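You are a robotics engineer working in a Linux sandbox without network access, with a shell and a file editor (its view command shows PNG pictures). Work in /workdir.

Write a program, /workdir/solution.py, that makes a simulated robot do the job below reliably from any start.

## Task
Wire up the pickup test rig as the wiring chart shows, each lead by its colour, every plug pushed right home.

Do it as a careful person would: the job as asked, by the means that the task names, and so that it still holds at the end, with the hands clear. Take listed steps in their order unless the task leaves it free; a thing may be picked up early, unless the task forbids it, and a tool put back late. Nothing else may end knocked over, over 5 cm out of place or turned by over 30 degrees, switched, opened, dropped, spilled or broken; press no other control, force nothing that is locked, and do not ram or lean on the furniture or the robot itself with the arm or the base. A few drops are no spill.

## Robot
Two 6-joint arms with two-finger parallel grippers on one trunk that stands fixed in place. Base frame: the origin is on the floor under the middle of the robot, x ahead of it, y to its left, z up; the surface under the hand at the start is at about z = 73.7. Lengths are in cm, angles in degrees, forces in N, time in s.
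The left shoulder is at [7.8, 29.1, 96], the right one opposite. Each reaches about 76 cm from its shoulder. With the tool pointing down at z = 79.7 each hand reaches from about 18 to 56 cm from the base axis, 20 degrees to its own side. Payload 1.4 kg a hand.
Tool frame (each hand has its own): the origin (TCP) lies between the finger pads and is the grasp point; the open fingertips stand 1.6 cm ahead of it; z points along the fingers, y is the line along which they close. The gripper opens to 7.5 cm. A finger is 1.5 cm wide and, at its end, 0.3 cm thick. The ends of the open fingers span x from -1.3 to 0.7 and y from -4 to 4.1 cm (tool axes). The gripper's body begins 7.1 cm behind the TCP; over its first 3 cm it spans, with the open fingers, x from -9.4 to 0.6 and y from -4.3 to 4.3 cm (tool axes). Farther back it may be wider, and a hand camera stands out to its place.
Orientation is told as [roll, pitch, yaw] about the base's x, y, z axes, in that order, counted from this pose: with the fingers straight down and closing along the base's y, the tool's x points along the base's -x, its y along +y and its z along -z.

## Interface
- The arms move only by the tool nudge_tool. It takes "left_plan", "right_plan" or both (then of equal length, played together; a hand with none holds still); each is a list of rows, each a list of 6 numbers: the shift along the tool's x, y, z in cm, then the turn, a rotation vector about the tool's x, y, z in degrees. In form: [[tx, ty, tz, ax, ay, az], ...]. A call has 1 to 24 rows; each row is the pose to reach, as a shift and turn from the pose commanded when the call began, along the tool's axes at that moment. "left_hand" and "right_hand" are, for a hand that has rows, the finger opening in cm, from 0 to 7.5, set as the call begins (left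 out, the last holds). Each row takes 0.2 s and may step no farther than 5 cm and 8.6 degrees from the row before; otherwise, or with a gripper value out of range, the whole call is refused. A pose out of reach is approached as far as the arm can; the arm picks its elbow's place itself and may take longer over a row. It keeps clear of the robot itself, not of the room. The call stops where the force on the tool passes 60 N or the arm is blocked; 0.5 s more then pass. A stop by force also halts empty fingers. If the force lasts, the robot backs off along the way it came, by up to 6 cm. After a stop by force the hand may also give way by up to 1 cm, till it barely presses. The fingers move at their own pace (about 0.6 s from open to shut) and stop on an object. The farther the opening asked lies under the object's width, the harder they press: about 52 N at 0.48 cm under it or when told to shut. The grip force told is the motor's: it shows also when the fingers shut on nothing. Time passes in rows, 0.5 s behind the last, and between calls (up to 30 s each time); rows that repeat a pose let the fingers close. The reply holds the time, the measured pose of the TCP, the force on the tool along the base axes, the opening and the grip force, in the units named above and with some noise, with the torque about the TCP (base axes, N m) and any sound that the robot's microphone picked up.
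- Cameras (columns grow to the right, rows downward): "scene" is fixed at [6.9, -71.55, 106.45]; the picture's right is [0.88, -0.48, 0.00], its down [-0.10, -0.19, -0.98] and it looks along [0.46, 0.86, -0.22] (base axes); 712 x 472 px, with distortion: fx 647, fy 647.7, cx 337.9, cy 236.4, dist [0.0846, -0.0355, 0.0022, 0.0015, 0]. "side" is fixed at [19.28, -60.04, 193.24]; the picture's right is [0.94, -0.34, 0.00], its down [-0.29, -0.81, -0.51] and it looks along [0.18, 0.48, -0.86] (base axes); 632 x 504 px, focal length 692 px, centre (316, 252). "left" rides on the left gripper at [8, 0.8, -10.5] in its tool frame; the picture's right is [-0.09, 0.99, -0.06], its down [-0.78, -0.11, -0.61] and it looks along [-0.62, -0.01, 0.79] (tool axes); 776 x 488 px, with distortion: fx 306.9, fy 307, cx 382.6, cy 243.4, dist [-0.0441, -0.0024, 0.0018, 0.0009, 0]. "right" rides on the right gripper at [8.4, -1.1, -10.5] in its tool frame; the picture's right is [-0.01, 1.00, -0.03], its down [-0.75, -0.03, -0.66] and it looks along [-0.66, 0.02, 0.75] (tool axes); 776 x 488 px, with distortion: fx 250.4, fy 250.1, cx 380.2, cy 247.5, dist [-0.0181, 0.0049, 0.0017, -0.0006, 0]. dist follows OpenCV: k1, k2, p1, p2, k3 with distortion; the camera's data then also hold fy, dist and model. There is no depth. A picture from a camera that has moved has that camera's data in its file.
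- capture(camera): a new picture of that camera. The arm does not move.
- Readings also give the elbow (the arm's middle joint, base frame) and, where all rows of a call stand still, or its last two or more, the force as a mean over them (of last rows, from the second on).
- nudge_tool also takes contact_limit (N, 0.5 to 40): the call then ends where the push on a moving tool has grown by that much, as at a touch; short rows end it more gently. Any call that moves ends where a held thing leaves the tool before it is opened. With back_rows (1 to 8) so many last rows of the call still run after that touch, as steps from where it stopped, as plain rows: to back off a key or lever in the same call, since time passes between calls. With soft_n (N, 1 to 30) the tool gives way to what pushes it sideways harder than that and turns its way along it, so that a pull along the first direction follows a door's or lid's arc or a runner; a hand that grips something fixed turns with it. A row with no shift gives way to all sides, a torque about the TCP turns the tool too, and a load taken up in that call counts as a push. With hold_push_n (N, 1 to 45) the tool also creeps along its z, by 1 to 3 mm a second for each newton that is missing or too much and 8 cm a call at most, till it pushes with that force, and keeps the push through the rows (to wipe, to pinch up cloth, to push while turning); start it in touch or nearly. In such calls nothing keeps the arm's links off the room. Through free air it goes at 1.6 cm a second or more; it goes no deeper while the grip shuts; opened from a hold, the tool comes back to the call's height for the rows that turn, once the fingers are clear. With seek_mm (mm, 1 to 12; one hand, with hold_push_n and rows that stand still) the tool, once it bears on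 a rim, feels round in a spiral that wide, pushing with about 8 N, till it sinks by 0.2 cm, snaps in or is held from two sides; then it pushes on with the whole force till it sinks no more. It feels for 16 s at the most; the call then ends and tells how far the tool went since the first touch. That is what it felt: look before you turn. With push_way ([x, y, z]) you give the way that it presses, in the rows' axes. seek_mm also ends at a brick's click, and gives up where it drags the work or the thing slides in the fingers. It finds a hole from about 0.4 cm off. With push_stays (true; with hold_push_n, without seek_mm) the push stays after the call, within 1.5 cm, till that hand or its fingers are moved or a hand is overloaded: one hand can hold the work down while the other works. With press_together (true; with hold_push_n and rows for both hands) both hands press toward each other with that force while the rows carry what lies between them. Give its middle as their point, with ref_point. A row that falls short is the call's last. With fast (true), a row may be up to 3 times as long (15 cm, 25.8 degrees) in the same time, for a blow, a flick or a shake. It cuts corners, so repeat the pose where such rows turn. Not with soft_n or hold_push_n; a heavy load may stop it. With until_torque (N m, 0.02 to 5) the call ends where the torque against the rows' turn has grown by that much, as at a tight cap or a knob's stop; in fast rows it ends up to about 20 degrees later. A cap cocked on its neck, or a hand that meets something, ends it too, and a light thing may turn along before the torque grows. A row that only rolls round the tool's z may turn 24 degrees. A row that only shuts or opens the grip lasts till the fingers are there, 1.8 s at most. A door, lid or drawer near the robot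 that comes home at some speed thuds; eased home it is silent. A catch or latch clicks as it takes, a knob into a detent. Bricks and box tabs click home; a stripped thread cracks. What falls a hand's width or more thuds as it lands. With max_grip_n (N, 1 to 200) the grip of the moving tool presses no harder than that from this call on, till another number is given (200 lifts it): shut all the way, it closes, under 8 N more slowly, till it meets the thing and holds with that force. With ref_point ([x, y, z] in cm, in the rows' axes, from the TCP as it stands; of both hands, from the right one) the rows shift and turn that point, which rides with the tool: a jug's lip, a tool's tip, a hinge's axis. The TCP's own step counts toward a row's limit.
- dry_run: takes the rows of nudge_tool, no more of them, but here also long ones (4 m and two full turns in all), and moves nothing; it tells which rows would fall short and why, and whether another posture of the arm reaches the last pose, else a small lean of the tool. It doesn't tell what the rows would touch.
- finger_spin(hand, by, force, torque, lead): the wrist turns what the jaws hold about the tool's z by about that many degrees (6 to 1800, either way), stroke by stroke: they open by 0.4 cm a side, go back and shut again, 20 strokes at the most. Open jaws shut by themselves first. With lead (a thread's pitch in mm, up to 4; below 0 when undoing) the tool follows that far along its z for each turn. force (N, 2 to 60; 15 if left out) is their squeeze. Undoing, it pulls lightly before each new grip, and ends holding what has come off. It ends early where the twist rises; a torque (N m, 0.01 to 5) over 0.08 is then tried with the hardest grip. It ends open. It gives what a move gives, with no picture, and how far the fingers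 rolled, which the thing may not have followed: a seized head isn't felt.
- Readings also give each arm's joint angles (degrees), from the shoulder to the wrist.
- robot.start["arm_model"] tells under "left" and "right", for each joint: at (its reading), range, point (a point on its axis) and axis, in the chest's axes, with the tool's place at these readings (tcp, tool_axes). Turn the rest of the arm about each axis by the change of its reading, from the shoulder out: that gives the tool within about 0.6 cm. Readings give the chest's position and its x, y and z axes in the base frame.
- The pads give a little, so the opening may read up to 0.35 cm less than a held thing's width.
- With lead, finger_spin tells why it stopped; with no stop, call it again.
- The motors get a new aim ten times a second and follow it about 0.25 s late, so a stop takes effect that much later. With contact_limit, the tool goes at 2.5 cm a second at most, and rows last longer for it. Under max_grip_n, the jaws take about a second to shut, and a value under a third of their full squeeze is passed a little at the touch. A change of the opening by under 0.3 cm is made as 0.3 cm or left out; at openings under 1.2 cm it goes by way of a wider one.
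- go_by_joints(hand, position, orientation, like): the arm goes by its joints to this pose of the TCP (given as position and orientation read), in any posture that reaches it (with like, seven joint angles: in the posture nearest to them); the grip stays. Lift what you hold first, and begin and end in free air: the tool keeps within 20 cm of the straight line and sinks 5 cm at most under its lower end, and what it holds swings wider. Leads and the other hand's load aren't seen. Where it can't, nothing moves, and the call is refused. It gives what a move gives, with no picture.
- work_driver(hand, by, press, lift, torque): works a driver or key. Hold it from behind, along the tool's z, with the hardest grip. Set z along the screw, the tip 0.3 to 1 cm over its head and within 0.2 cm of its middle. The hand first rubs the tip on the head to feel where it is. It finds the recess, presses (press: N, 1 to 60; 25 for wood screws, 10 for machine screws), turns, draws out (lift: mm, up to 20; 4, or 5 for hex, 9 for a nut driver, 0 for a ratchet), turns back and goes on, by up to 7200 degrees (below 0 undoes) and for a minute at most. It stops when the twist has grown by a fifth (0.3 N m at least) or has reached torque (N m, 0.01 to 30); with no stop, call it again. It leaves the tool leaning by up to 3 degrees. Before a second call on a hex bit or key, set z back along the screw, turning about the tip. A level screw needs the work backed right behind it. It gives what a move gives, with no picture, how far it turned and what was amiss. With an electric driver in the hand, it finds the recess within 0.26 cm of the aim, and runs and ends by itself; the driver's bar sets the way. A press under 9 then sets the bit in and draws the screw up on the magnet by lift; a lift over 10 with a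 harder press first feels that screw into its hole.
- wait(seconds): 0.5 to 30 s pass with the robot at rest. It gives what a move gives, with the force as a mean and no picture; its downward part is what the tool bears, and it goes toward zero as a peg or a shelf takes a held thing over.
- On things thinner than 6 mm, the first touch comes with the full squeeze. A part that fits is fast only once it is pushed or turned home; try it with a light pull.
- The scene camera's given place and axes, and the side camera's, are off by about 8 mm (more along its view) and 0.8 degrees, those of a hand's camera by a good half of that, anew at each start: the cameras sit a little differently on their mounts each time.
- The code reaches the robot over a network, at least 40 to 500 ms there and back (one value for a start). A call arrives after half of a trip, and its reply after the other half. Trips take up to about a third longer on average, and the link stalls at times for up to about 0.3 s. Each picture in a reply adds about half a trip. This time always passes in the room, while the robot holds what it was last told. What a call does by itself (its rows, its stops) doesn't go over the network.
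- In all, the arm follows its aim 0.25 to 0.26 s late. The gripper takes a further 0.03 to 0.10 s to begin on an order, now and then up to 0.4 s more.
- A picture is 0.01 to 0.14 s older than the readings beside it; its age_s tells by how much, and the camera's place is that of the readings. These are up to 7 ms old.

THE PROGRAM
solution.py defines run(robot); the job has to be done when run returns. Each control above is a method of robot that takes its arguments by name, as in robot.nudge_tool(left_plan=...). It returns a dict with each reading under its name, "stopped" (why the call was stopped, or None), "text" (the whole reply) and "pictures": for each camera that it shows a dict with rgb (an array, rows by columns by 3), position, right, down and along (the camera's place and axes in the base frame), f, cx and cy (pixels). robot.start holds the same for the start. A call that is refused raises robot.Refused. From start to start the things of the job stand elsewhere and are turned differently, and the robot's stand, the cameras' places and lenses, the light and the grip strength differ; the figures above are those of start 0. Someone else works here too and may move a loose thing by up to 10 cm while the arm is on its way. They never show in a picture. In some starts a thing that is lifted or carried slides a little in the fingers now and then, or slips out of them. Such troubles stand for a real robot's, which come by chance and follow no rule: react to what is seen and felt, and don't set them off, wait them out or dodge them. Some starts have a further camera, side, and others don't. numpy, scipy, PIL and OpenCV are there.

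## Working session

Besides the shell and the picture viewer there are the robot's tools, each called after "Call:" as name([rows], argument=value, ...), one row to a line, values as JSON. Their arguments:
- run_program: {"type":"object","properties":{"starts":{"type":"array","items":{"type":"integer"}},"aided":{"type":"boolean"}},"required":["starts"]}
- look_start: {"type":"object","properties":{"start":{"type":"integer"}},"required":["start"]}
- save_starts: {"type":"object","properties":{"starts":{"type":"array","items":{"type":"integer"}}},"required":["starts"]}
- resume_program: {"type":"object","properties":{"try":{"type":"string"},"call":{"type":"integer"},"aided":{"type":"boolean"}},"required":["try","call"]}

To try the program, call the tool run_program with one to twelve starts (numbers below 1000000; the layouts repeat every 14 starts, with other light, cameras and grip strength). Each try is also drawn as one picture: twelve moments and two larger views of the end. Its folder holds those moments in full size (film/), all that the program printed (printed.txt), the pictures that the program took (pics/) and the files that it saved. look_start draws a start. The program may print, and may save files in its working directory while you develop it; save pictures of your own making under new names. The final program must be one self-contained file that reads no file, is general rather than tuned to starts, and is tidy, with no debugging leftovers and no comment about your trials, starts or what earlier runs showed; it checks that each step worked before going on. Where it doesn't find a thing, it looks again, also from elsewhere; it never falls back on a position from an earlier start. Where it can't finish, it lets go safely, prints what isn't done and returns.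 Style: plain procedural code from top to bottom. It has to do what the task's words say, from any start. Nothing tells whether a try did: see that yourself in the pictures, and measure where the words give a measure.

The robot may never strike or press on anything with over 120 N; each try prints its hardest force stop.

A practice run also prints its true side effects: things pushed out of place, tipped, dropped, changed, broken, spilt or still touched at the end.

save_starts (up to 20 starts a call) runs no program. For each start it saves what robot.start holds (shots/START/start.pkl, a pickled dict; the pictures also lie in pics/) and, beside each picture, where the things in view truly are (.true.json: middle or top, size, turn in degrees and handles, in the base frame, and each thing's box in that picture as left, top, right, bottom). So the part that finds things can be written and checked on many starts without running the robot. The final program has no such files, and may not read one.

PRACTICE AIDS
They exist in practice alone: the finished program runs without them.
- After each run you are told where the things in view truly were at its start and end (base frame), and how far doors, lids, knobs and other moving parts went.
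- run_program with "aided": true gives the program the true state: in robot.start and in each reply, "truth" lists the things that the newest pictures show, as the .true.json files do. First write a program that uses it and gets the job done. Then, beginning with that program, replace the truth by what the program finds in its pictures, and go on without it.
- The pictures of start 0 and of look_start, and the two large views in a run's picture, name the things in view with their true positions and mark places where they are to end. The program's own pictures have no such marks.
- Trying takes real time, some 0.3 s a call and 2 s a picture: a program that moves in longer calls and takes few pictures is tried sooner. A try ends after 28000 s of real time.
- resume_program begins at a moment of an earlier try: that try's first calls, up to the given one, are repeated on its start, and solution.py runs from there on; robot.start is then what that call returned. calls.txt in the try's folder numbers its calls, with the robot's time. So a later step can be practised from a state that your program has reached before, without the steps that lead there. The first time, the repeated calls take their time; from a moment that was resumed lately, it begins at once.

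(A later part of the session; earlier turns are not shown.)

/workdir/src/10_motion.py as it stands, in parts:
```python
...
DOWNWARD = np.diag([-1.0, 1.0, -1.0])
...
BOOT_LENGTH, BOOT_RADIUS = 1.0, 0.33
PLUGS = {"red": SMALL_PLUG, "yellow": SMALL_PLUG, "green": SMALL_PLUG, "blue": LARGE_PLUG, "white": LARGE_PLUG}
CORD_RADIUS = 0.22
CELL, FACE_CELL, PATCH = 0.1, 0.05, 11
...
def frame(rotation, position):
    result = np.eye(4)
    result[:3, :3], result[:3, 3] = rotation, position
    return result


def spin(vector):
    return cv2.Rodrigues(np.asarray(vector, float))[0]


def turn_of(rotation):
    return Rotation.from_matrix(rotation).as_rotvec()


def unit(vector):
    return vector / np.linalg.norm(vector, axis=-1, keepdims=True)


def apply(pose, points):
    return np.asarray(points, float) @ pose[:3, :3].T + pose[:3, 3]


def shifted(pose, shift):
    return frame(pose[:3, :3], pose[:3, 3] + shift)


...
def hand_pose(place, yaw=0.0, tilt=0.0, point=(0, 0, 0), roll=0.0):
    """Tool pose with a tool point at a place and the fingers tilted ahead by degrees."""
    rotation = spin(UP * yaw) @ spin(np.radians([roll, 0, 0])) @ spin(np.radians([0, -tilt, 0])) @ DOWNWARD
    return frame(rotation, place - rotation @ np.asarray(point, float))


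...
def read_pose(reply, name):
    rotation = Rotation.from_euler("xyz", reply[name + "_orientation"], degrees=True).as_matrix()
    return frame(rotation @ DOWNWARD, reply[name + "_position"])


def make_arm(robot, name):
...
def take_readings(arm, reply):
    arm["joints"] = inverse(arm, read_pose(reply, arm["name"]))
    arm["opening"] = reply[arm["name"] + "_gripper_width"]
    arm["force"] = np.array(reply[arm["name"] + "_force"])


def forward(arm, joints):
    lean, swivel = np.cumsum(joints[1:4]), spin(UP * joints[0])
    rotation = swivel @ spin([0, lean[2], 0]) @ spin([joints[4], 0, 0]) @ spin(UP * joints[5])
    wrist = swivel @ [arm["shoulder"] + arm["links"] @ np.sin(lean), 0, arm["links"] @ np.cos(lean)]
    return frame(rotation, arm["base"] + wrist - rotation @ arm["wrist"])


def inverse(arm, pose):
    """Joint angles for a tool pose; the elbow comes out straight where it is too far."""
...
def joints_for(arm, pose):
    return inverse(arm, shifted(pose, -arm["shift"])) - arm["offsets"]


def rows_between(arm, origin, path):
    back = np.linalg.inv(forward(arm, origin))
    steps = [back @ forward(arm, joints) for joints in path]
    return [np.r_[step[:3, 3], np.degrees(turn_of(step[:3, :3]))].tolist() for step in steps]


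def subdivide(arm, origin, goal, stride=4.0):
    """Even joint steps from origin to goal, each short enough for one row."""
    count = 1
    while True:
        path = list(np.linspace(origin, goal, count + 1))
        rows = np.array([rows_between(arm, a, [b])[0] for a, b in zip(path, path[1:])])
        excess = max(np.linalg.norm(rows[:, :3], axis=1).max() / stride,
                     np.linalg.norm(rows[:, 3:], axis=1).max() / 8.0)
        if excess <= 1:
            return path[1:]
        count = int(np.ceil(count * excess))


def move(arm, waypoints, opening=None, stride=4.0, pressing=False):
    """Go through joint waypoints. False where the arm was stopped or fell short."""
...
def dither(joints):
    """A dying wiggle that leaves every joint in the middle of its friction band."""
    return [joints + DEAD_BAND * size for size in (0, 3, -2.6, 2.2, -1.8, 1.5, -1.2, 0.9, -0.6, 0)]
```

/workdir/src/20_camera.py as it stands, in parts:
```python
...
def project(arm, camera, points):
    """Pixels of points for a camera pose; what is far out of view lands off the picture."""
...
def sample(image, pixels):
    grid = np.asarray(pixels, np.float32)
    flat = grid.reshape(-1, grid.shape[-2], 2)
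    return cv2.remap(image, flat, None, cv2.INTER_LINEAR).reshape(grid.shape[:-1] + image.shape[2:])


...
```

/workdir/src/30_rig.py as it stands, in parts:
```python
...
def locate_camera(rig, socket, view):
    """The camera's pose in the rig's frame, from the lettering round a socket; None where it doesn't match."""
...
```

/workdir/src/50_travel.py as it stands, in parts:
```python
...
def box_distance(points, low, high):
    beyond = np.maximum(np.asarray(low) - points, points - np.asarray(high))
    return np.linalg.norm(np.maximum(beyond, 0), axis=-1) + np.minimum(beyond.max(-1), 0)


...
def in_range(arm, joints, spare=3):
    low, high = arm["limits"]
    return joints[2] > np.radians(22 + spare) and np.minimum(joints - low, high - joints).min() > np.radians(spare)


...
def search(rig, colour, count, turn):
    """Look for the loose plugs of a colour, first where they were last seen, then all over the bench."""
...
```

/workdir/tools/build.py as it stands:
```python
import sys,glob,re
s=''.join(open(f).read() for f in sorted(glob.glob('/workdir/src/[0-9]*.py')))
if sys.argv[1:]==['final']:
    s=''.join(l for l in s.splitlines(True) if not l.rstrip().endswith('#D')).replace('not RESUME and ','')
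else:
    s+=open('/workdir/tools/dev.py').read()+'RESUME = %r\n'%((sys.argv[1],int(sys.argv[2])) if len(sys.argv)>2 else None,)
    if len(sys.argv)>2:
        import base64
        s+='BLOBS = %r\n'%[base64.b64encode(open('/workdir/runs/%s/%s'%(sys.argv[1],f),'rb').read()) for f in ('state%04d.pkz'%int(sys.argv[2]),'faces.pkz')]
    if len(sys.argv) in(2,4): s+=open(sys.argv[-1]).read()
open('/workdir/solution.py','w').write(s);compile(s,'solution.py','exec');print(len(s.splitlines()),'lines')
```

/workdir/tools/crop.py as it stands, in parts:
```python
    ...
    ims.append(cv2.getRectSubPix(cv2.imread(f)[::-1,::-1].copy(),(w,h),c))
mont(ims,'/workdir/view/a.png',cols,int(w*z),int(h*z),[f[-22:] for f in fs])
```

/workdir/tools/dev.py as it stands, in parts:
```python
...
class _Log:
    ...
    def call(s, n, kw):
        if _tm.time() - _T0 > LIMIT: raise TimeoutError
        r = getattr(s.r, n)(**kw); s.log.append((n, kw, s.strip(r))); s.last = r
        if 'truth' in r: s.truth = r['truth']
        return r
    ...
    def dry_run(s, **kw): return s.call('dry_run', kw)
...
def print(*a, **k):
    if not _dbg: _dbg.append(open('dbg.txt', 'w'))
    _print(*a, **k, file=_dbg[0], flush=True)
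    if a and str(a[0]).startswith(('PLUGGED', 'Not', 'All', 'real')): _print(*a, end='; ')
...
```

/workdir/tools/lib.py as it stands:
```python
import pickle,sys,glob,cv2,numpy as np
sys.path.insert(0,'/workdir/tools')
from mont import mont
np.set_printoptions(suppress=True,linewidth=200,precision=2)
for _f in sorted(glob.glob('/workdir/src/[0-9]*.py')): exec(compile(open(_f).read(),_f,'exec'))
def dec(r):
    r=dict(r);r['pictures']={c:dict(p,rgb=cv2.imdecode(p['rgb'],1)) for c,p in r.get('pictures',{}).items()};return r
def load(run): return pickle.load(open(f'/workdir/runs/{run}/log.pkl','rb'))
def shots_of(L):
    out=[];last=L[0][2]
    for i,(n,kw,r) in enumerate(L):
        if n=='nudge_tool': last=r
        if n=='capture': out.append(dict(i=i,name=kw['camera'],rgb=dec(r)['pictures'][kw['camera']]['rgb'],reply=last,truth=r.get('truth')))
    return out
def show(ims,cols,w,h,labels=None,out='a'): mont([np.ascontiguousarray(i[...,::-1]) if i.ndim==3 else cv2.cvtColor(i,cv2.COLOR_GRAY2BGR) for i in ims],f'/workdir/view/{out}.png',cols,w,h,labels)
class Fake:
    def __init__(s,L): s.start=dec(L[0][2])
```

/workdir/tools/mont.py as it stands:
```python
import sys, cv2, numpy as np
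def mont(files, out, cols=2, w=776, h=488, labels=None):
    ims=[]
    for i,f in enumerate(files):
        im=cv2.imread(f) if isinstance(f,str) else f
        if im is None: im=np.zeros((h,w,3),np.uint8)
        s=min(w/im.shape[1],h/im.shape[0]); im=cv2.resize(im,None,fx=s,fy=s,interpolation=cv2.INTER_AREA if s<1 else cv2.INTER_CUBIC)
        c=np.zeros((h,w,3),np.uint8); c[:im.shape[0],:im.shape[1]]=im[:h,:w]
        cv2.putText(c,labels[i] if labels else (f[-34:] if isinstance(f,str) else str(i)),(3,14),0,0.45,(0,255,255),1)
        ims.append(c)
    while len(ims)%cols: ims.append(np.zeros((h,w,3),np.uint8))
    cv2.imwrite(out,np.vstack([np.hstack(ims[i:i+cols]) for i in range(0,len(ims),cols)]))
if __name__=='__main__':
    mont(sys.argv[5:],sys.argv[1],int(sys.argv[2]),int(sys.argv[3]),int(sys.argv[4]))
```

```bash
cd /workdir && cat runs/016_start*/dbg.txt | grep "DRY" | sed 's/.*(row [0-9]*: //; s/;.*//' | sort | uniq -c | sort -rn | head; cat > tools/drydata.py <<'E'
exec(open('/workdir/tools/lib.py').read())
import re
D=[]
for run in sys.argv[1:]:
    L=load(run);R=Fake(L);arms={n:make_arm(R,n) for n in('left','right')}
    cmd={n:read_pose(L[0][2],n) for n in arms};dirty={n:False for n in arms};last=L[0][2]
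    for i,(n,kw,r) in enumerate(L):
        if n not in('nudge_tool','dry_run'): continue
        nm='left' if 'left_plan' in kw else 'right';rows=kw[nm+'_plan'];a=arms[nm];ot='right' if nm=='left' else 'left'
        P=[cmd[nm]@frame(spin(np.radians(row[3:])),row[:3]) for row in rows]
        if n=='nudge_tool':
            bad=r['stopped'] or 'out of reach' in r['text'];m=read_pose(r,nm);last=r
            astray=np.abs(inverse(a,m)-inverse(a,P[-1])).max()>np.radians(6) and len(rows)>12
            cmd[nm]=m if bad else P[-1]
            dirty[nm]=np.linalg.norm(m[:3,3]-cmd[nm][:3,3])>2 or bad
        elif not dirty[nm]:
            m=re.search(r'\(row (\d+): ([^;]*); short by (\S+) cm and (\S+)',r['text']);k=int(m[1])-1 if m else len(P)
            for j in range(k): D.append((run,i,nm,P[j],None,cmd[ot],0))
            if m: D.append((run,i,nm,P[k],m[2],cmd[ot],float(m[3]),k))
for a in arms.values(): a['robot']=None
pickle.dump((arms,D),open('/tmp/dry.pkl','wb'))
seen=[]
for d in D:
    if d[4] and not any(d[2]==e[2] and np.linalg.norm(d[3][:3,3]-e[3][:3,3])<3 and np.linalg.norm(turn_of(d[3][:3,:3]@e[3][:3,:3].T))<0.3 for e in seen):
        seen.append(d);a=arms[d[2]]
        print(d[0][9:],d[1],d[2][0],'row',d[7],'tcp',d[3][:3,3].round(0),'cam',apply(d[3],[8.2,0,-10.5]).round(0),'wr',apply(d[3],a['wrist']).round(0),'q',np.degrees(inverse(a,d[3])).round(0),d[4][-22:],d[6])
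print(len(D))
E
OMP_NUM_THREADS=1 python3 tools/drydata.py 016_start0 016_start1 016_start8 016_start10 | sed 's/\. */ /g; s/  */ /g' | tail -48
```

```text
    330 the arm would meet the robot's body
    125 joint 6 at its end (1 is at the shoulder)
    114 the arm would meet the other arm
     56 the arm can't take that pose from this posture
0 2447 l row 23 tcp [24 32 75 ] cam [17 31 86 ] wr [29 33 91 ] q [ 6 21 130 31 1 0 ] meet the robot's body 0 8
0 2480 l row 15 tcp [24 45 97 ] cam [ 17 41 108 ] wr [ 28 48 114 ] q [38 3 90 89 1 10 ] (1 is at the shoulder) 2 3
0 2486 r row 14 tcp [41 -9 89 ] cam [ 33 -11 100 ] wr [ 46 -9 105 ] q [28 45 49 88 -2 18 ] uld meet the other arm 0 8
0 2488 r row 16 tcp [ 41 -18 88 ] cam [ 33 -19 98 ] wr [ 45 -19 104 ] q [16 34 71 75 -1 15 ] uld meet the other arm 0 7
0 2489 r row 15 tcp [39 -5 92 ] cam [ 32 -7 103 ] wr [ 44 -4 108 ] q [35 49 37 97 -2 21 ] uld meet the other arm 4 6
0 2498 r row 12 tcp [ 40 -19 91 ] cam [ 31 -19 100 ] wr [ 43 -19 108 ] q [17 25 76 73 1 15 ] uld meet the other arm 1 0
0 2501 r row 13 tcp [ 40 -14 93 ] cam [ 30 -15 103 ] wr [ 42 -14 110 ] q [23 26 69 79 1 17 ] uld meet the other arm 4 6
0 2512 r row 15 tcp [ 37 -21 86 ] cam [ 27 -21 95 ] wr [ 38 -21 103 ] q [15 17 98 56 2 16 ] uld meet the other arm 1 1
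0 2513 r row 12 tcp [ 38 -19 93 ] cam [ 28 -19 102 ] wr [ 39 -19 111 ] q [19 13 86 68 4 16 ] uld meet the other arm 2 0
0 2522 r row 12 tcp [ 37 -19 88 ] cam [ 26 -19 95 ] wr [ 35 -19 105 ] q [ 21 8 104 48 7 18 ] uld meet the other arm 4 4
0 2609 r row 12 tcp [ 41 -22 91 ] cam [ 33 -22 102 ] wr [ 46 -22 108 ] q [11 32 66 84 -1 11 ] uld meet the other arm 1 3
0 2611 r row 16 tcp [ 40 -21 87 ] cam [ 32 -21 98 ] wr [ 44 -22 104 ] q [12 30 78 73 -1 13 ] uld meet the other arm 1 7
0 2629 r row 12 tcp [ 37 -22 89 ] cam [ 27 -22 98 ] wr [ 38 -22 107 ] q [15 12 97 58 3 14 ] uld meet the other arm 1 6
0 2632 r row 12 tcp [ 37 -22 93 ] cam [ 27 -22 102 ] wr [ 38 -22 110 ] q [15 9 91 67 3 14 ] uld meet the other arm 0 3
0 2642 r row 13 tcp [ 35 -18 93 ] cam [ 23 -19 99 ] wr [ 33 -18 110 ] q [ 24 -1 104 55 7 18 ] uld meet the other arm 2 7
0 2649 r row 13 tcp [ 45 -20 90 ] cam [ 35 -21 99 ] wr [ 47 -21 107 ] q [13 33 65 75 1 12 ] uld meet the other arm 1 1
0 2651 r row 17 tcp [ 43 -21 87 ] cam [ 34 -21 97 ] wr [ 46 -22 104 ] q [12 31 75 68 0 13 ] uld meet the other arm 1 2
0 2652 r row 13 tcp [ 45 -21 93 ] cam [ 35 -21 103 ] wr [ 47 -21 110 ] q [13 32 59 83 1 12 ] uld meet the other arm 0 4
0 2669 r row 13 tcp [ 41 -21 88 ] cam [ 29 -21 94 ] wr [ 39 -21 105 ] q [ 16 13 101 43 5 14 ] uld meet the other arm 3 1
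0 2679 r row 12 tcp [ 36 -22 90 ] cam [ 30 -23 102 ] wr [ 43 -23 106 ] q [11 28 76 85 -3 10 ] uld meet the other arm 0 7
0 2682 r row 13 tcp [ 35 -19 93 ] cam [ 29 -20 105 ] wr [ 43 -19 108 ] q [17 29 70 92 -3 12 ] uld meet the other arm 3 8
0 2699 r row 12 tcp [ 32 -22 90 ] cam [ 23 -23 99 ] wr [ 35 -22 107 ] q [ 15 7 102 66 1 13 ] uld meet the other arm 0 8
0 2701 r row 16 tcp [ 32 -22 87 ] cam [ 23 -22 96 ] wr [ 35 -22 104 ] q [ 16 11 104 59 1 15 ] uld meet the other arm 1 8
0 2702 r row 13 tcp [ 31 -19 93 ] cam [ 22 -20 102 ] wr [ 34 -19 110 ] q [21 5 97 72 1 16 ] uld meet the other arm 1 9
0 2709 r row 13 tcp [ 29 -19 88 ] cam [ 19 -20 96 ] wr [ 30 -19 106 ] q [ 24 -3 115 54 4 19 ] uld meet the other arm 0 5
1 157 l row 18 tcp [26 36 81 ] cam [30 28 91 ] wr [23 39 98 ] q [ 27 -2 135 47 -2 -97 ] meet the robot's body 0 6
1 327 l row 17 tcp [27 9 82 ] cam [18 0 86 ] wr [23 4 98 ] q [ -57 21 106 62 -35 -105 ] meet the robot's body 0 5
1 475 l row 23 tcp [23 -7 76 ] cam [16 -3 86 ] wr [ 26 -10 93 ] q [-63 51 69 60 -2 -30 ] meet the robot's body 0 6
1 676 r row 15 tcp [36 -2 89 ] cam [ 30 -5 100 ] wr [ 42 0 105 ] q [40 50 42 92 -2 18 ] uld meet the other arm 4 1
1 678 r row 19 tcp [38 -5 89 ] cam [ 31 -8 100 ] wr [ 43 -3 105 ] q [36 46 49 89 -1 16 ] uld meet the other arm 0 5
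1 679 r row 15 tcp [36 -2 93 ] cam [ 30 -5 104 ] wr [ 42 0 109 ] q [ 40 50 33 101 -2 18 ] uld meet the other arm 2 7
1 690 r row 16 tcp [ 37 -15 88 ] cam [ 28 -17 98 ] wr [ 40 -15 105 ] q [24 25 83 68 1 12 ] uld meet the other arm 2 2
1 714 r row 15 tcp [ 34 -18 86 ] cam [ 24 -19 95 ] wr [ 35 -17 103 ] q [ 24 13 103 53 5 13 ] uld meet the other arm 1 8
1 1037 r row 18 tcp [ 24 -29 81 ] cam [ 21 -16 84 ] wr [ 22 -23 97 ] q [ 24 -1 138 51 34 106 ] meet the robot's body 0 9
8 1400 l row 12 tcp [19 7 84 ] cam [17 5 97 ] wr [28 13 97 ] q [-38 19 112 58 24 -68 ] meet the robot's body 0 3
8 1401 l row 14 tcp [19 7 87 ] cam [ 18 5 100 ] wr [ 27 15 100 ] q [-35 10 116 61 28 -79 ] meet the robot's body 0 2
8 1402 l row 13 tcp [19 7 83 ] cam [18 5 96 ] wr [27 16 95 ] q [-33 15 123 48 30 -84 ] meet the robot's body 1 4
8 1643 r row 14 tcp [32 18 86 ] cam [39 12 95 ] wr [ 27 13 102 ] q [ 64 45 60 53 -6 -97 ] pose from this posture 7 3
8 1644 r row 14 tcp [32 18 90 ] cam [39 12 99 ] wr [ 27 13 105 ] q [ 64 42 55 60 -6 -97 ] pose from this posture 7 5
8 1646 r row 14 tcp [32 18 94 ] cam [ 39 11 104 ] wr [ 27 13 110 ] q [ 64 42 46 70 -6 -97 ] pose from this posture 8 0
8 1648 r row 12 tcp [30 17 83 ] cam [37 11 93 ] wr [25 12 99 ] q [ 66 43 68 48 -6 -96 ] (1 is at the shoulder) 3 6
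29365
```

```bash
cd /workdir && cat > /tmp/v.py <<'E'
exec(open('/workdir/tools/lib.py').read())
arms,D=pickle.load(open('/tmp/dry.pkl','rb'))
for run,ids in (('016_start0',[2480]),('016_start8',[1643,1648])):
    L=load(run)
    for i in ids:
        print(L[i][2]['text'][:420])
        k=i
        while L[k][0]!='nudge_tool':k-=1
        print(L[k][2]['left_joint angles'],L[k][2]['right_joint angles'])
        print(np.array([np.degrees(inverse(arms[d[2]],d[3])) for d in D if d[:2]==(run,i)])[::3].round(0).tolist())
print(L[0][2]['arm_model']['left']['range'],L[0][2]['arm_model']['right']['range'])
E
OMP_NUM_THREADS=1 python3 /tmp/v.py
```

```text
left hand would fall short: row 16 (row 16: joint 6 at its end (1 is at the shoulder); short by 2.3 cm and 237.0 degrees; another posture of the arm reaches the last pose)
[54.0, 51.4, 0.0, 80.5, 44.4, 104.0, -112.6] [-41.1, 3.1, 0.0, 103.0, 72.1, 89.7, -8.1]
[[-54.0, 50.0, 65.0, 61.0, -13.0, 112.0], [-54.0, 48.0, 64.0, 65.0, -13.0, 112.0], [-31.0, 36.0, 70.0, 71.0, -9.0, 87.0], [-8.0, 25.0, 77.0, 77.0, -6.0, 61.0], [15.0, 14.0, 83.0, 83.0, -2.0, 36.0], [38.0, 3.0, 90.0, 89.0, 1.0, 10.0]]
right hand would fall short: row 15, 16, 17, 18, 19, 20, 21, 22, 23, 24 (row 15: the arm can't take that pose from this posture; short by 7.3 cm and 254.0 degrees; no clear posture reaches the last pose from here; it does with the tool turned by [0.0, 14.0, 6.0] degrees about the base axes)
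[-40.7, 0.3, 0.0, 106.2, 75.1, 87.0, -11.0] [-42.9, -0.2, 0.0, 104.2, 72.1, 87.4, -17.3]
[[-44.0, -1.0, 89.0, 87.0, -3.0, -18.0], [-44.0, -1.0, 89.0, 87.0, -3.0, -18.0], [-14.0, 12.0, 81.0, 78.0, -3.0, -39.0], [15.0, 24.0, 73.0, 69.0, -4.0, -61.0], [45.0, 36.0, 65.0, 59.0, -5.0, -82.0]]
right hand would fall short: row 13, 14, 15, 16, 17, 18 (row 13: joint 6 at its end (1 is at the shoulder); short by 3.6 cm and 133.0 degrees; no clear posture reaches the last pose from here; it does with the tool turned by [0.0, 14.0, 6.0] degrees about the base axes)
[-40.7, 0.3, 0.0, 106.2, 75.1, 87.0, -11.0] [-42.9, -0.2, 0.0, 104.2, 72.1, 87.4, -17.3]
[[-44.0, -1.0, 89.0, 87.0, -3.0, -18.0], [-21.0, 2.0, 96.0, 78.0, -3.0, -30.0], [13.0, 6.0, 106.0, 64.0, -3.0, -49.0], [41.0, 22.0, 93.0, 55.0, -4.0, -71.0], [66.0, 43.0, 68.0, 48.0, -6.0, -96.0]]
[[-148.0, 173.0], [-88.0, 118.0], [0.0, 0.0], [2.0, 175.0], [-88.0, 88.0], [2.0, 178.0], [-118.0, 118.0]] [[-148.0, 173.0], [-88.0, 118.0], [0.0, 0.0], [2.0, 175.0], [-88.0, 88.0], [2.0, 178.0], [-118.0, 118.0]]
```

```bash
cd /workdir && python3 - <<'E'
s=open('src/10_motion.py').read()
old=s[s.index("def rows_between"):s.index("def subdivide")]
new='''def rows_between(arm, origin, path):
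    back, rows, turn = np.linalg.inv(forward(arm, origin)), [], np.zeros(3)
    for joints in path:
        step = back @ forward(arm, joints)
        short = np.degrees(turn_of(step[:3, :3]))
        turn = short if np.linalg.norm(short - turn) <= 180 else short - 360 * unit(short)
        rows.append(np.r_[step[:3, 3], turn].tolist())
    return rows


'''
open('src/10_motion.py','w').write(s.replace(old,new))
E
cat > exp/probe2.py <<'E'

def _run(robot):
    import re
    left, right = make_arm(robot, "left"), make_arm(robot, "right")
    move(right, [joints_for(right, hand_pose(np.array([24, -46, 98.]), -0.5))])
    home = joints_for(left, hand_pose(np.array([38, 15, 90.]), 0, 10))
    move(left, dither(home)); print('lag', np.degrees(left['aim'] - left['joints']))
    for d in (0.0, 1.0, 3.0):
        goal = shifted(forward(left, left['joints']), np.array([0, d, d]))
        try:
            t = robot.last['time_s']
            r = robot.call('go_by_joints', dict(hand='left', position=goal[:3, 3].tolist(), orientation=Rotation.from_matrix(goal[:3, :3] @ DOWNWARD).as_euler('xyz', degrees=True).tolist(), like=robot.last['left_joint angles']))
            take_readings(left, r); left['aim'] = inverse(left, goal); print('gbj', r['time_s'] - t, np.degrees(left['aim'] - left['joints']), [l for l in r['text'].split('\n') if not l.startswith(('left_', 'right_', 'chest'))])
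        except Exception as e: print('refused', e)
        move(left, dither(home)); print('lag', np.degrees(left['aim'] - left['joints']))
    rng = np.random.default_rng(int(abs(robot.start['left_position'][0]) * 100)); out = []
    for opening in (7.5, 2.5):
        move(left, [home] * 4, opening)
        n = 0
        while n < 350:
            yaw, tilt, roll = rng.uniform(-2.8, 2.4), rng.uniform(-35, 60), rng.uniform(-30, 30)
            y, z = rng.uniform(-15, 55), rng.uniform(75, 95)
            J = [joints_for(left, hand_pose(np.array([x, y, z]), yaw, tilt, roll=roll)) for x in np.linspace(38, 12, 18)]
            ok = [in_range(left, j, 1) for j in J]
            k = ok.index(False) if False in ok else len(ok)
            if k < 10: continue
            path = list(np.linspace(home, J[0], 7)[1:-1]) + J[:k]; n += 1
            text = robot.r.dry_run(left_plan=rows_between(left, home, path))['text']
            out.append((opening, [forward(left, j) for j in path], text))
    _pk.dump(out, open('probe.pkl', 'wb'))
E
python3 tools/build.py exp/probe2.py
```

```text
1313 lines
```

Call:
run_program(starts=[0,1], aided=true)

```text
start 0: the program ran to its end; ended at 206 s after 710 calls; force stops 0; side effects: none; picture: runs/021_start0/film.png
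truly, at the start (base frame, cm): red lead middle [31.8, 39.2, 74.1]; red jack plug middle [21.1, 37.9, 74.3], turned 91.0 degrees; red jack plug middle [23.0, 42.3, 74.2], turned 79.0 degrees; yellow lead middle [42.3, -24.1, 74.1]; yellow jack plug middle [33.5, -13.1, 74.2], turned 55.0 degrees; yellow jack plug middle [43.2, -10.6, 74.2], turned 9.0 degrees; green lead middle [45.6, -15.2, 74.0]; green jack plug middle [37.1, -1.6, 74.2], turned -116.0 degrees; green jack plug middle [36.6, 1.2, 74.2], turned 39.0 degrees; blue lead middle [38.1, 32.4, 74.5]; blue jack plug middle [30.6, 29.5, 74.4], turned 48.0 degrees; blue jack plug middle [25.2, 32.5, 74.4], turned 107.0 degrees; white lead middle [38.9, 13.9, 74.1]; white jack plug middle [28.0, 18.2, 74.4], turned 61.0 degrees; white jack plug middle [30.1, 21.9, 74.4], turned 60.0 degrees
truly, at the end (base frame, cm): red lead middle [31.8, 39.2, 74.1]; red jack plug middle [21.1, 37.9, 74.3], turned 91.0 degrees; red jack plug middle [23.0, 42.3, 74.2], turned 79.0 degrees; yellow lead middle [42.3, -24.1, 74.1]; yellow jack plug middle [33.5, -13.1, 74.2], turned 55.0 degrees; yellow jack plug middle [43.2, -10.6, 74.2], turned 9.0 degrees; green lead middle [45.6, -15.2, 74.0]; green jack plug middle [37.1, -1.6, 74.2], turned -116.0 degrees; green jack plug middle [36.6, 1.2, 74.2], turned 39.0 degrees; blue lead middle [38.1, 32.4, 74.5]; blue jack plug middle [30.6, 29.5, 74.4], turned 48.0 degrees; blue jack plug middle [25.2, 32.5, 74.4], turned 107.0 degrees; white lead middle [38.9, 13.9, 74.1]; white jack plug middle [28.0, 18.2, 74.4], turned 61.0 degrees; white jack plug middle [30.1, 21.9, 74.4], turned 60.0 degrees; wiring chart middle [78.9, -3.0, 86.0], turned -85.0 degrees
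real 172 s, cpu 6 s, calls 11;

start 1: the program ran to its end; ended at 141 s after 710 calls; force stops 0; side effects: none; picture: runs/021_start1/film.png
truly, at the start (base frame, cm): red lead middle [32.2, 42.2, 75.2]; red jack plug middle [22.5, 38.4, 75.2], turned 98.0 degrees; red jack plug middle [22.4, 42.7, 75.2], turned 100.0 degrees; yellow lead middle [24.5, -10.6, 75.0]; yellow jack plug middle [22.5, -0.9, 75.2], turned -67.0 degrees; yellow jack plug middle [27.4, 4.7, 75.2], turned 6.0 degrees; green lead middle [31.6, -24.5, 74.9]; green jack plug middle [22.7, -6.8, 75.2], turned -119.0 degrees; green jack plug middle [35.8, -8.9, 75.2], turned 1.0 degrees; blue lead middle [36.4, 29.0, 75.4]; blue jack plug middle [22.2, 28.2, 75.3], turned 90.0 degrees; blue jack plug middle [29.8, 36.1, 75.3], turned 81.0 degrees; white lead middle [35.6, 25.5, 75.3]; white jack plug middle [25.7, 18.2, 75.3], turned 119.0 degrees; white jack plug middle [24.0, 24.5, 75.3], turned 103.0 degrees; cream pickup box middle [30.6, 59.3, 76.3], turned -53.0 degrees
truly, at the end (base frame, cm): red lead middle [32.2, 42.2, 75.2]; red jack plug middle [22.5, 38.4, 75.2], turned 98.0 degrees; red jack plug middle [22.4, 42.7, 75.2], turned 100.0 degrees; yellow lead middle [24.5, -10.6, 75.0]; yellow jack plug middle [22.5, -0.9, 75.2], turned -67.0 degrees; yellow jack plug middle [27.4, 4.7, 75.2], turned 6.0 degrees; green lead middle [31.6, -24.5, 74.9]; green jack plug middle [22.7, -6.8, 75.2], turned -119.0 degrees; green jack plug middle [35.8, -8.9, 75.2], turned 1.0 degrees; blue lead middle [36.4, 29.0, 75.4]; blue jack plug middle [22.2, 28.2, 75.3], turned 90.0 degrees; blue jack plug middle [29.8, 36.1, 75.3], turned 81.0 degrees; white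 lead middle [35.6, 25.5, 75.3]; white jack plug middle [25.7, 18.2, 75.3], turned 119.0 degrees; white jack plug middle [24.0, 24.5, 75.3], turned 103.0 degrees; wiring chart middle [73.5, -7.9, 88.9], turned -94.0 degrees
real 140 s, cpu 6 s, calls 11;
```

```bash
cd /workdir && d=$(ls -td runs/* | head -1); echo $d; cat $d/dbg.txt | cut -c1-250
```

```text
runs/021_start0
lag [ 0.01  0.05 -0.09  0.17 -0.05 -0.  ]
gbj 1.0 [-0.03 -0.    0.    0.   -0.01 -0.03] ['time_s: 7.5']
lag [ 0.01  0.11 -0.12  0.06  0.13  0.01]
gbj 0.8999999999999986 [ 0.12 -0.29 -0.41  0.25  0.04  0.05] ['time_s: 11.2']
lag [ 0.03 -0.09  0.03 -0.05 -0.    0.23]
gbj 1.0 [ 0.24 -0.13 -0.61  0.62  0.32  0.24] ['time_s: 15.0']
lag [ 0.07  0.19 -0.19  0.04 -0.08  0.07]
real 172 s, cpu 6 s, calls 11
```

```bash
cd /workdir && cat > tools/colfit.py <<'E'
exec(open('/workdir/tools/lib.py').read())
import re,collections
from scipy.optimize import minimize
X=[];Y=[];O=[];S=[];why=collections.Counter();C=[];R0=[]
for run in('021_start0','021_start1'):
    a=make_arm(Fake(load(run)),'left');print(a['mount'][:3,3])
    for op,P,t in pickle.load(open(f'/workdir/runs/{run}/probe.pkl','rb')):
        m=re.search(r'\(row (\d+): ([^;]*); short by (\S+) cm and (\S+)',t);k=int(m[1])-1 if m else len(P)
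        why[m[2] if m else None]+=1
        for j in range(max(k-3,0),k): X.append(P[j]);Y.append(1);O.append(op);C.append(a['mount'][:3,3]);R0.append(run)
        if m and "body" in m[2] and k>5:
            X.append(shifted(P[k],np.array([max(float(m[3])-0.6,0),0,0])));Y.append(-1);O.append(op);C.append(a['mount'][:3,3]);R0.append(run)
print(why)
X=np.array(X);Y=np.array(Y);O=np.array(O);C=np.array(C)
pickle.dump((X,Y,O,C),open('/tmp/col.pkl','wb'))
cam=np.einsum('nij,nj->ni',X[:,:3,:3],C)+X[:,:3,3]
im=np.full((700,1500,3),255,np.uint8)
for c,y,x in zip(cam,Y,X):
    if y<0:
        f=x[0,0]<-0.5
        col=tuple(int(v) for v in cv2.applyColorMap(np.uint8([[np.clip((c[0]-5)/20,0,1)*255]]),cv2.COLORMAP_JET)[0,0])
        if f: cv2.putText(im,'%.0f'%c[0],(int((c[1]+25)*16),int((112-c[2])*17)),0,0.45,col,1)
for y in range(-20,70,10): cv2.putText(im,str(y),((y+25)*16,690),0,0.5,(0,0,0))
for z in range(75,112,5): cv2.putText(im,str(z),(0,(112-z)*17),0,0.5,(0,0,0))
cv2.imwrite('/workdir/view/a.png',im)
E
OMP_NUM_THREADS=1 python3 tools/colfit.py
```

```text
[  8.11   0.66 -10.44]
[  8.91   1.29 -10.66]
Counter({"the arm would meet the robot's body": 1039, None: 361})
```

View /workdir/view/a.png

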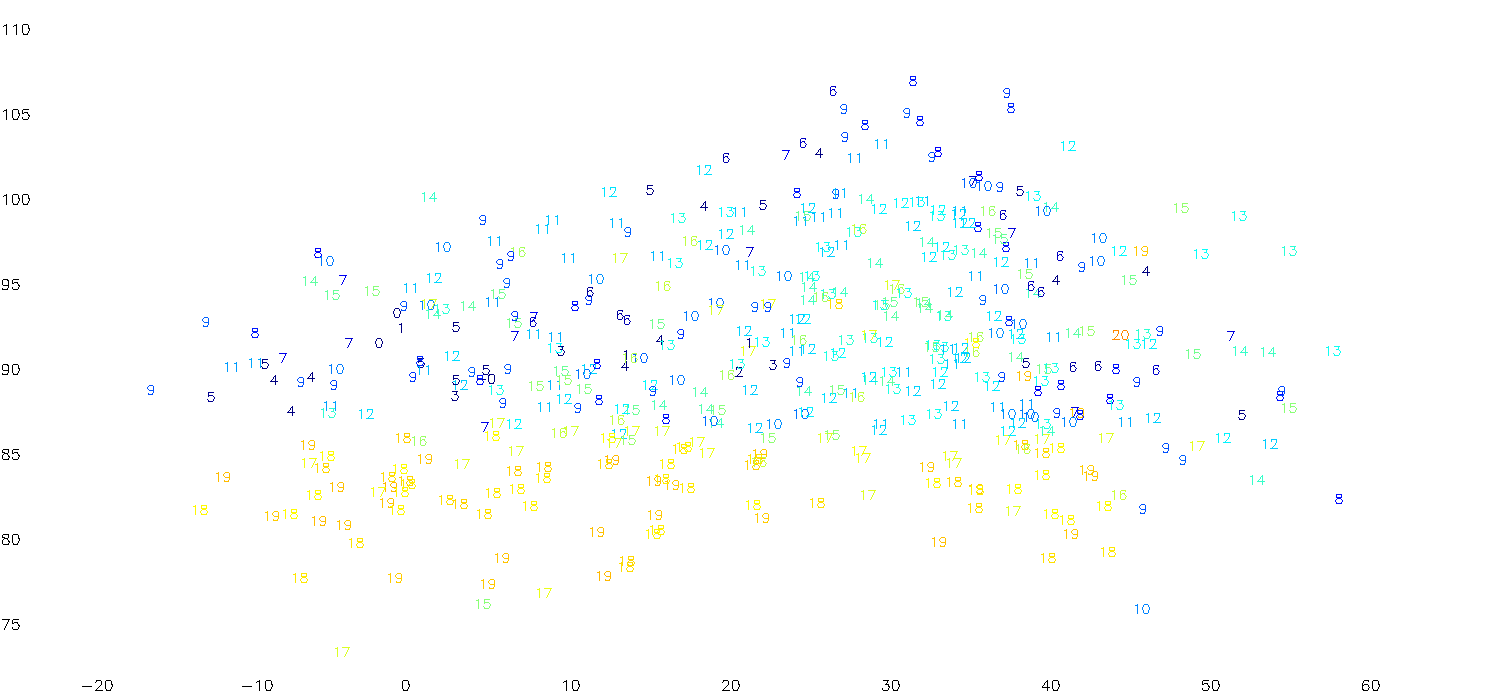

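```bash
cd /workdir && cat > /tmp/v.py <<'E'
exec(open('/workdir/tools/lib.py').read())
X,Y,O,C=pickle.load(open('/tmp/col.pkl','rb'));n=len(Y)
def gaps(p):
    X0,Y0,Z0,Rp,Zp,rc,rw,bx0,bx1,by,bz,fy=p
    pts=[C,np.tile([-4.4,0,-16.6],(n,1))]
    for s in(1,-1):
        for q in([0.5,0.3,1.6],[-0.5,0.3,1.6],[0.6,fy,-5],[-8,fy,-6.5]): pts.append(np.c_[np.full(n,q[0]),s*(q[1]+O/2),np.full(n,q[2])])
        for x in(bx0,bx1): pts.append(np.tile([x,s*by,bz],(n,1)))
    for x in(bx0,bx1): pts.append(np.tile([x,0,bz],(n,1)))
    P=np.stack(pts,1)
    E=[(2,4),(3,5),(8,10),(9,11),(6,7),(12,13),(4,5),(10,11)]
    P=np.concatenate([P]+[P[:,[a]]*t+P[:,[b]]*(1-t) for a,b in E for t in(.25,.5,.75)],1)
    r=np.r_[rc,rw,np.zeros(P.shape[1]-2)]
    W=np.einsum('nij,nkj->nki',X[:,:3,:3],P)+X[:,None,:3,3]
    g1=box_distance(W,[-50,-Y0,0],[X0,Y0,Z0]);rad=np.hypot(W[...,0]-5.8,np.abs(W[...,1])-BY)
    g2=box_distance(np.stack([rad,W[...,2]],-1),[-9,0],[Rp,Zp])
    return np.stack([g1-r,g2-r],1)
a=make_arm(Fake(load('021_start0')),'left');print(a['base']);BY=a['base'][1]
p0=np.array([15.5,42,84,5,100,2.8,4,-9.4,0.6,5,-8,2.8])
def res(p): return np.r_[np.sqrt(np.maximum(0.2-Y*gaps(p).min((1,2)),0)+.05)-.05**.5,(p-p0)*.05]
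f=least_squares(res,p0);print(f.x);G=gaps(f.x);g=G.min((1,2))
print('free pct',np.percentile(g[Y>0],[0,.5,1,5]),'hit pct',np.percentile(g[Y<0],[50,90,95,99,100]))
for i in np.argsort(-g*(Y<0))[:8]: print(g[i].round(1),O[i],X[i,:3,3],X[i,:3,2],X[i,:3,0],np.unravel_index(G[i].argmin(),G[i].shape))
print(collections.Counter(tuple(map(int,np.unravel_index(k.argmin(),k.shape))) for k in G[Y<0]).most_common(12))
E
sed -i '1a import collections' /tmp/v.py; OMP_NUM_THREADS=1 python3 /tmp/v.py
```

```text
[ 5.99 30.01 95.98]
[16.54 43.56 85.53  6.56 99.94  1.31  2.58 -9.6   0.3   3.71 -7.9   2.55]
free pct [-2.39 -0.87 -0.71 -0.12] hit pct [-0.36  0.54  0.92  2.33  6.23]
6.2 2.5 [13.73  3.44 94.21] [ 0.85 -0.13 -0.51] [-0.43  0.38 -0.82] (np.int64(0), np.int64(0))
4.3 2.5 [12.   16.88 92.84] [ 0.54  0.14 -0.83] [0.54 0.7  0.47] (np.int64(1), np.int64(10))
4.1 2.5 [12.6  -6.52 91.45] [ 0.69 -0.12 -0.71] [-0.62  0.41 -0.67] (np.int64(0), np.int64(8))
3.5 7.5 [13.   -5.2  91.88] [ 0.63 -0.47 -0.61] [-0.72 -0.07 -0.69] (np.int64(0), np.int64(2))
2.9 2.5 [18.22 30.88 94.95] [ 0.25 -0.28 -0.93] [-0.74 -0.67  0.  ] (np.int64(1), np.int64(4))
2.6 7.5 [16.59 27.41 93.43] [ 0.08  0.52 -0.85] [-0.81  0.53  0.25] (np.int64(1), np.int64(8))
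2.6 2.5 [12.3   0.27 90.85] [ 0.78 -0.33 -0.53] [-0.54  0.05 -0.84] (np.int64(0), np.int64(0))
2.5 2.5 [15.06  7.22 89.95] [ 0.62 -0.6  -0.5 ] [ 0.07  0.68 -0.73] (np.int64(0), np.int64(8))
[((0, 0), 168), ((1, 0), 119), ((0, 8), 82), ((0, 2), 78), ((0, 10), 64), ((0, 4), 44), ((0, 9), 43), ((0, 11), 39), ((0, 27), 32), ((0, 24), 31), ((1, 4), 27), ((0, 12), 27)]
```

```bash
cd /workdir && cat > src/65_held.py <<'E'


# ---------------------------------------------------------------- a plug in the fingers
# A pin frame lies at the tip of a held plug, x along the pin and z up; it is told in the tool's frame.

def rim_steps(views, pin, back, lifts, radius, angles):
    """Change of log colour outward across a circle round the plug's axis, for each view, lift and angle."""
    arm = views[0]["arm"]
    spokes = np.stack([0 * angles, np.sin(np.radians(angles)), np.cos(np.radians(angles))], -1)
    centres = np.array([[[-back, aside, lift] for lift in lifts] for aside in (-0.05, 0, 0.05)])[:, :, None]
    inner, outer = (project(arm, arm["mount"], apply(pin, centres + spokes * (radius + step))) for step in (-0.06, 0.06))
    pictures = [np.log(cv2.GaussianBlur(view["rgb"].astype(np.float32), (0, 0), 0.6) + 12) for view in views]
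    return np.array([sample(picture, outer) - sample(picture, inner) for picture in pictures])


def edge_strength(steps, colour):
    """How clearly a rim parts a plug's colour from what is behind it, in arcs of four samples."""
    steps = steps.reshape(*steps.shape[:-2], -1, 4, 3).mean(-2)
    light = steps.mean(-1)
    tint = steps - light[..., None]
    if colour == "white":
        strength = 2 * np.linalg.norm(tint, axis=-1) + 0.7 * np.abs(light)
    else:
        strength = np.maximum(-2 * tint @ unit(np.array(TINTS[colour])) + 0.4 * np.abs(light), 0)
    return np.tanh(strength / 0.5).mean((0, -1))


def see_pin(views, colour, pin):
    """Correct a pin frame by where the two ends of the barrel are seen between the fingers."""
    shape = PLUGS[colour]
    radius, front, back = shape["radius"], shape["pin"], shape["pin"] + 2 * shape["half"]
    for reach in (1.1, 0.15):
        lifts = np.arange(-reach, reach, 0.015)
        rear = edge_strength(rim_steps(views, pin, back, lifts, radius, np.linspace(50, 310, 32)), colour)
        boot = rim_steps(views, pin, back, lifts, BOOT_RADIUS, np.linspace(-90, 90, 16)).max(-1)
        rear = (rear + np.tanh(boot / 0.5).mean((0, -1))).max(0)
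        nose = edge_strength(rim_steps(views, pin, front, lifts, radius, np.linspace(-45, 45, 12)), colour).max(0)
        rear_lift = lifts[rear.argmax()]
        nose_lift = lifts[np.argmax(nose - 0.5 * np.abs(lifts))]
        turn = spin([0, np.arctan2(rear_lift - nose_lift, back - front), 0])
        pin = pin @ frame(turn, [-front, 0, nose_lift]) @ frame(np.eye(3), [front, 0, 0])
    views[-1]["sure"] = (round(float(rear.max()), 2), round(float(nose.max()), 2))  #D
    return pin
E
sed -i 's/^CORD_RADIUS = 0.22/TINTS = {"red": (2, -1, -1), "yellow": (1.2, 0.8, -2), "green": (-1.5, 2, -0.5), "blue": (-1.7, -0.3, 2)}\nCORD_RADIUS = 0.22/' src/10_motion.py
cat > tools/heldtest.py <<'E'
exec(open('/workdir/tools/lib.py').read())
import gzip
H=pickle.load(open(sys.argv[1],'rb'));F={};rows=[]
for h in H:
    if len(h['views'])<3: continue
    rig=h['rig'];v=h['views'][2];a=h['arm'];sh=PLUGS[h['colour']]
    if 'cam' not in v:
        if h['run'] not in F: F[h['run']]=pickle.load(gzip.open(f"/workdir/runs/{h['run']}/faces.pkz"))
        v['cam']=locate_camera(dict(rig,faces=F[h['run']]),v['note'][3],v)
    if v['cam'] is None or v['truth'] is None: continue
    out=[]
    for vs in (h['views'][1:3],h['views'][2:3],h['views'][1:2]):
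        p=see_pin(vs,h['colour'],h['pin']);W=v['cam']@np.linalg.inv(a['mount'])@p
        out.append((90+np.degrees(np.arcsin(W[2,0]))-v['truth']['tilt'],apply(W,[-(sh['pin']+2*sh['half']+1)/2,0,0])[2]-v['truth']['centre'][2],p,vs[-1]['sure']))
    rows.append((h,v,out))
if F: pickle.dump(H,open(sys.argv[1],'wb'))
for k in range(3):
    e=np.array([r[2][k][0] for r in rows]);print('pitch err med %.1f'%np.median(e),'abs pct',np.percentile(np.abs(e-np.median(e)),[50,80,90,95,100]))
for run in sorted({r[0]['run'] for r in rows}):
    print(run,' '.join('%s%d:%.0f/%.2f'%(r[0]['colour'][0],r[1]['truth']['tilt'],r[2][0][0],-r[2][0][1]) for r in rows if r[0]['run']==run))
ims=[];lab=[]
for h,v,out in sorted(rows,key=lambda r:-abs(r[2][0][0]))[:12]:
    a=h['arm'];sh=PLUGS[h['colour']];c=project(a,a['mount'],np.array([0.2,0,1.3])).astype(int);r=int(a['focal'][0]*0.14);S=266/(2*r)
    im=cv2.resize(v['rgb'][c[1]-r:c[1]+r,c[0]-r:c[0]+r],(266,266),interpolation=cv2.INTER_CUBIC);an=np.linspace(0,6.28,20)
    for x,R in((sh['pin'],sh['radius']),(sh['pin']+2*sh['half'],sh['radius']),(sh['pin']+2*sh['half'],BOOT_RADIUS)):
        for p in (project(a,a['mount'],apply(out[0][2],np.c_[0*an-x,R*np.sin(an),R*np.cos(an)]))-(c-r)+.5)*S: cv2.circle(im,tuple(p.astype(int)),1,(255,0,255),-1)
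    ims.append(im[::-1,::-1]);lab.append(f"{h['run'][9:]} #{v['i']} t{v['truth']['tilt']} {out[0][0]:.0f} {out[0][3]}")
show(ims,6,266,266,lab)
E
OMP_NUM_THREADS=1 python3 tools/heldtest.py /tmp/held.pkl
```

```text
pitch err med -1.3 abs pct [ 0.69  1.27  2.34  8.02 14.5 ]
pitch err med -1.1 abs pct [ 0.81  1.54  7.79 10.54 14.53]
pitch err med -1.3 abs pct [ 0.85  1.64  5.07  8.58 12.61]
016_start0 r91:-1/77.94 r92:-2/77.98 r92:-2/77.95 r92:-1/77.90 r93:-2/77.80 r92:-1/77.85 r90:-2/77.88 r93:-2/77.86 y90:-2/78.02 y87:-0/77.97 y82:-1/78.12 y82:-1/78.02 y82:-2/78.13 y84:-1/78.09 y81:-1/78.18 y83:-1/78.15 y83:-1/78.13 g93:-2/77.97 g90:-2/77.91 g91:-2/77.89 g86:-2/78.13 g73:-3/78.05 g88:-3/77.95 b86:-0/78.01 b85:-1/78.09 b86:-2/78.08 b86:13/77.39 b86:7/77.64 b82:-1/78.10 b86:10/77.55 b86:8/77.62 b92:-2/77.87 w81:3/77.96 w91:2/77.90 w90:-0/77.79 w98:1/77.89 w91:-0/77.90
016_start1 r91:-1/78.85 y92:-2/78.83 y90:-1/78.88 y90:-1/78.94 b90:-1/78.88 b96:-0/78.96 b93:-2/78.99
016_start10 r88:-2/77.74 r89:-1/77.69 r93:-1/77.57 r101:-2/77.59 y91:-2/77.61 y86:-0/77.67 y85:-1/77.72 y79:-1/77.88 y91:-1/77.58 y90:-2/77.59 y92:-2/77.64 g93:-3/77.54 g86:-0/77.53 g90:5/77.33 g91:-2/77.59 g91:-0/77.55 g85:-1/77.61 g92:-1/77.52 g90:-3/77.55 g88:-2/77.55 b82:0/77.83 b83:-1/77.76 b89:-1/77.65 b88:-2/77.47 b90:-0/77.47 w92:0/77.56 w89:0/77.50 w92:11/77.13
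016_start8 r83:-2/79.09 r89:-3/78.81 r90:-3/78.99 y86:-1/79.15 y90:-2/78.80 y93:-2/78.87 y93:-1/78.88 y93:-2/78.92 y93:-3/78.88 y93:-0/79.00 y91:-2/78.86 y90:-2/78.94 b92:-1/79.02 b90:-2/78.89
```

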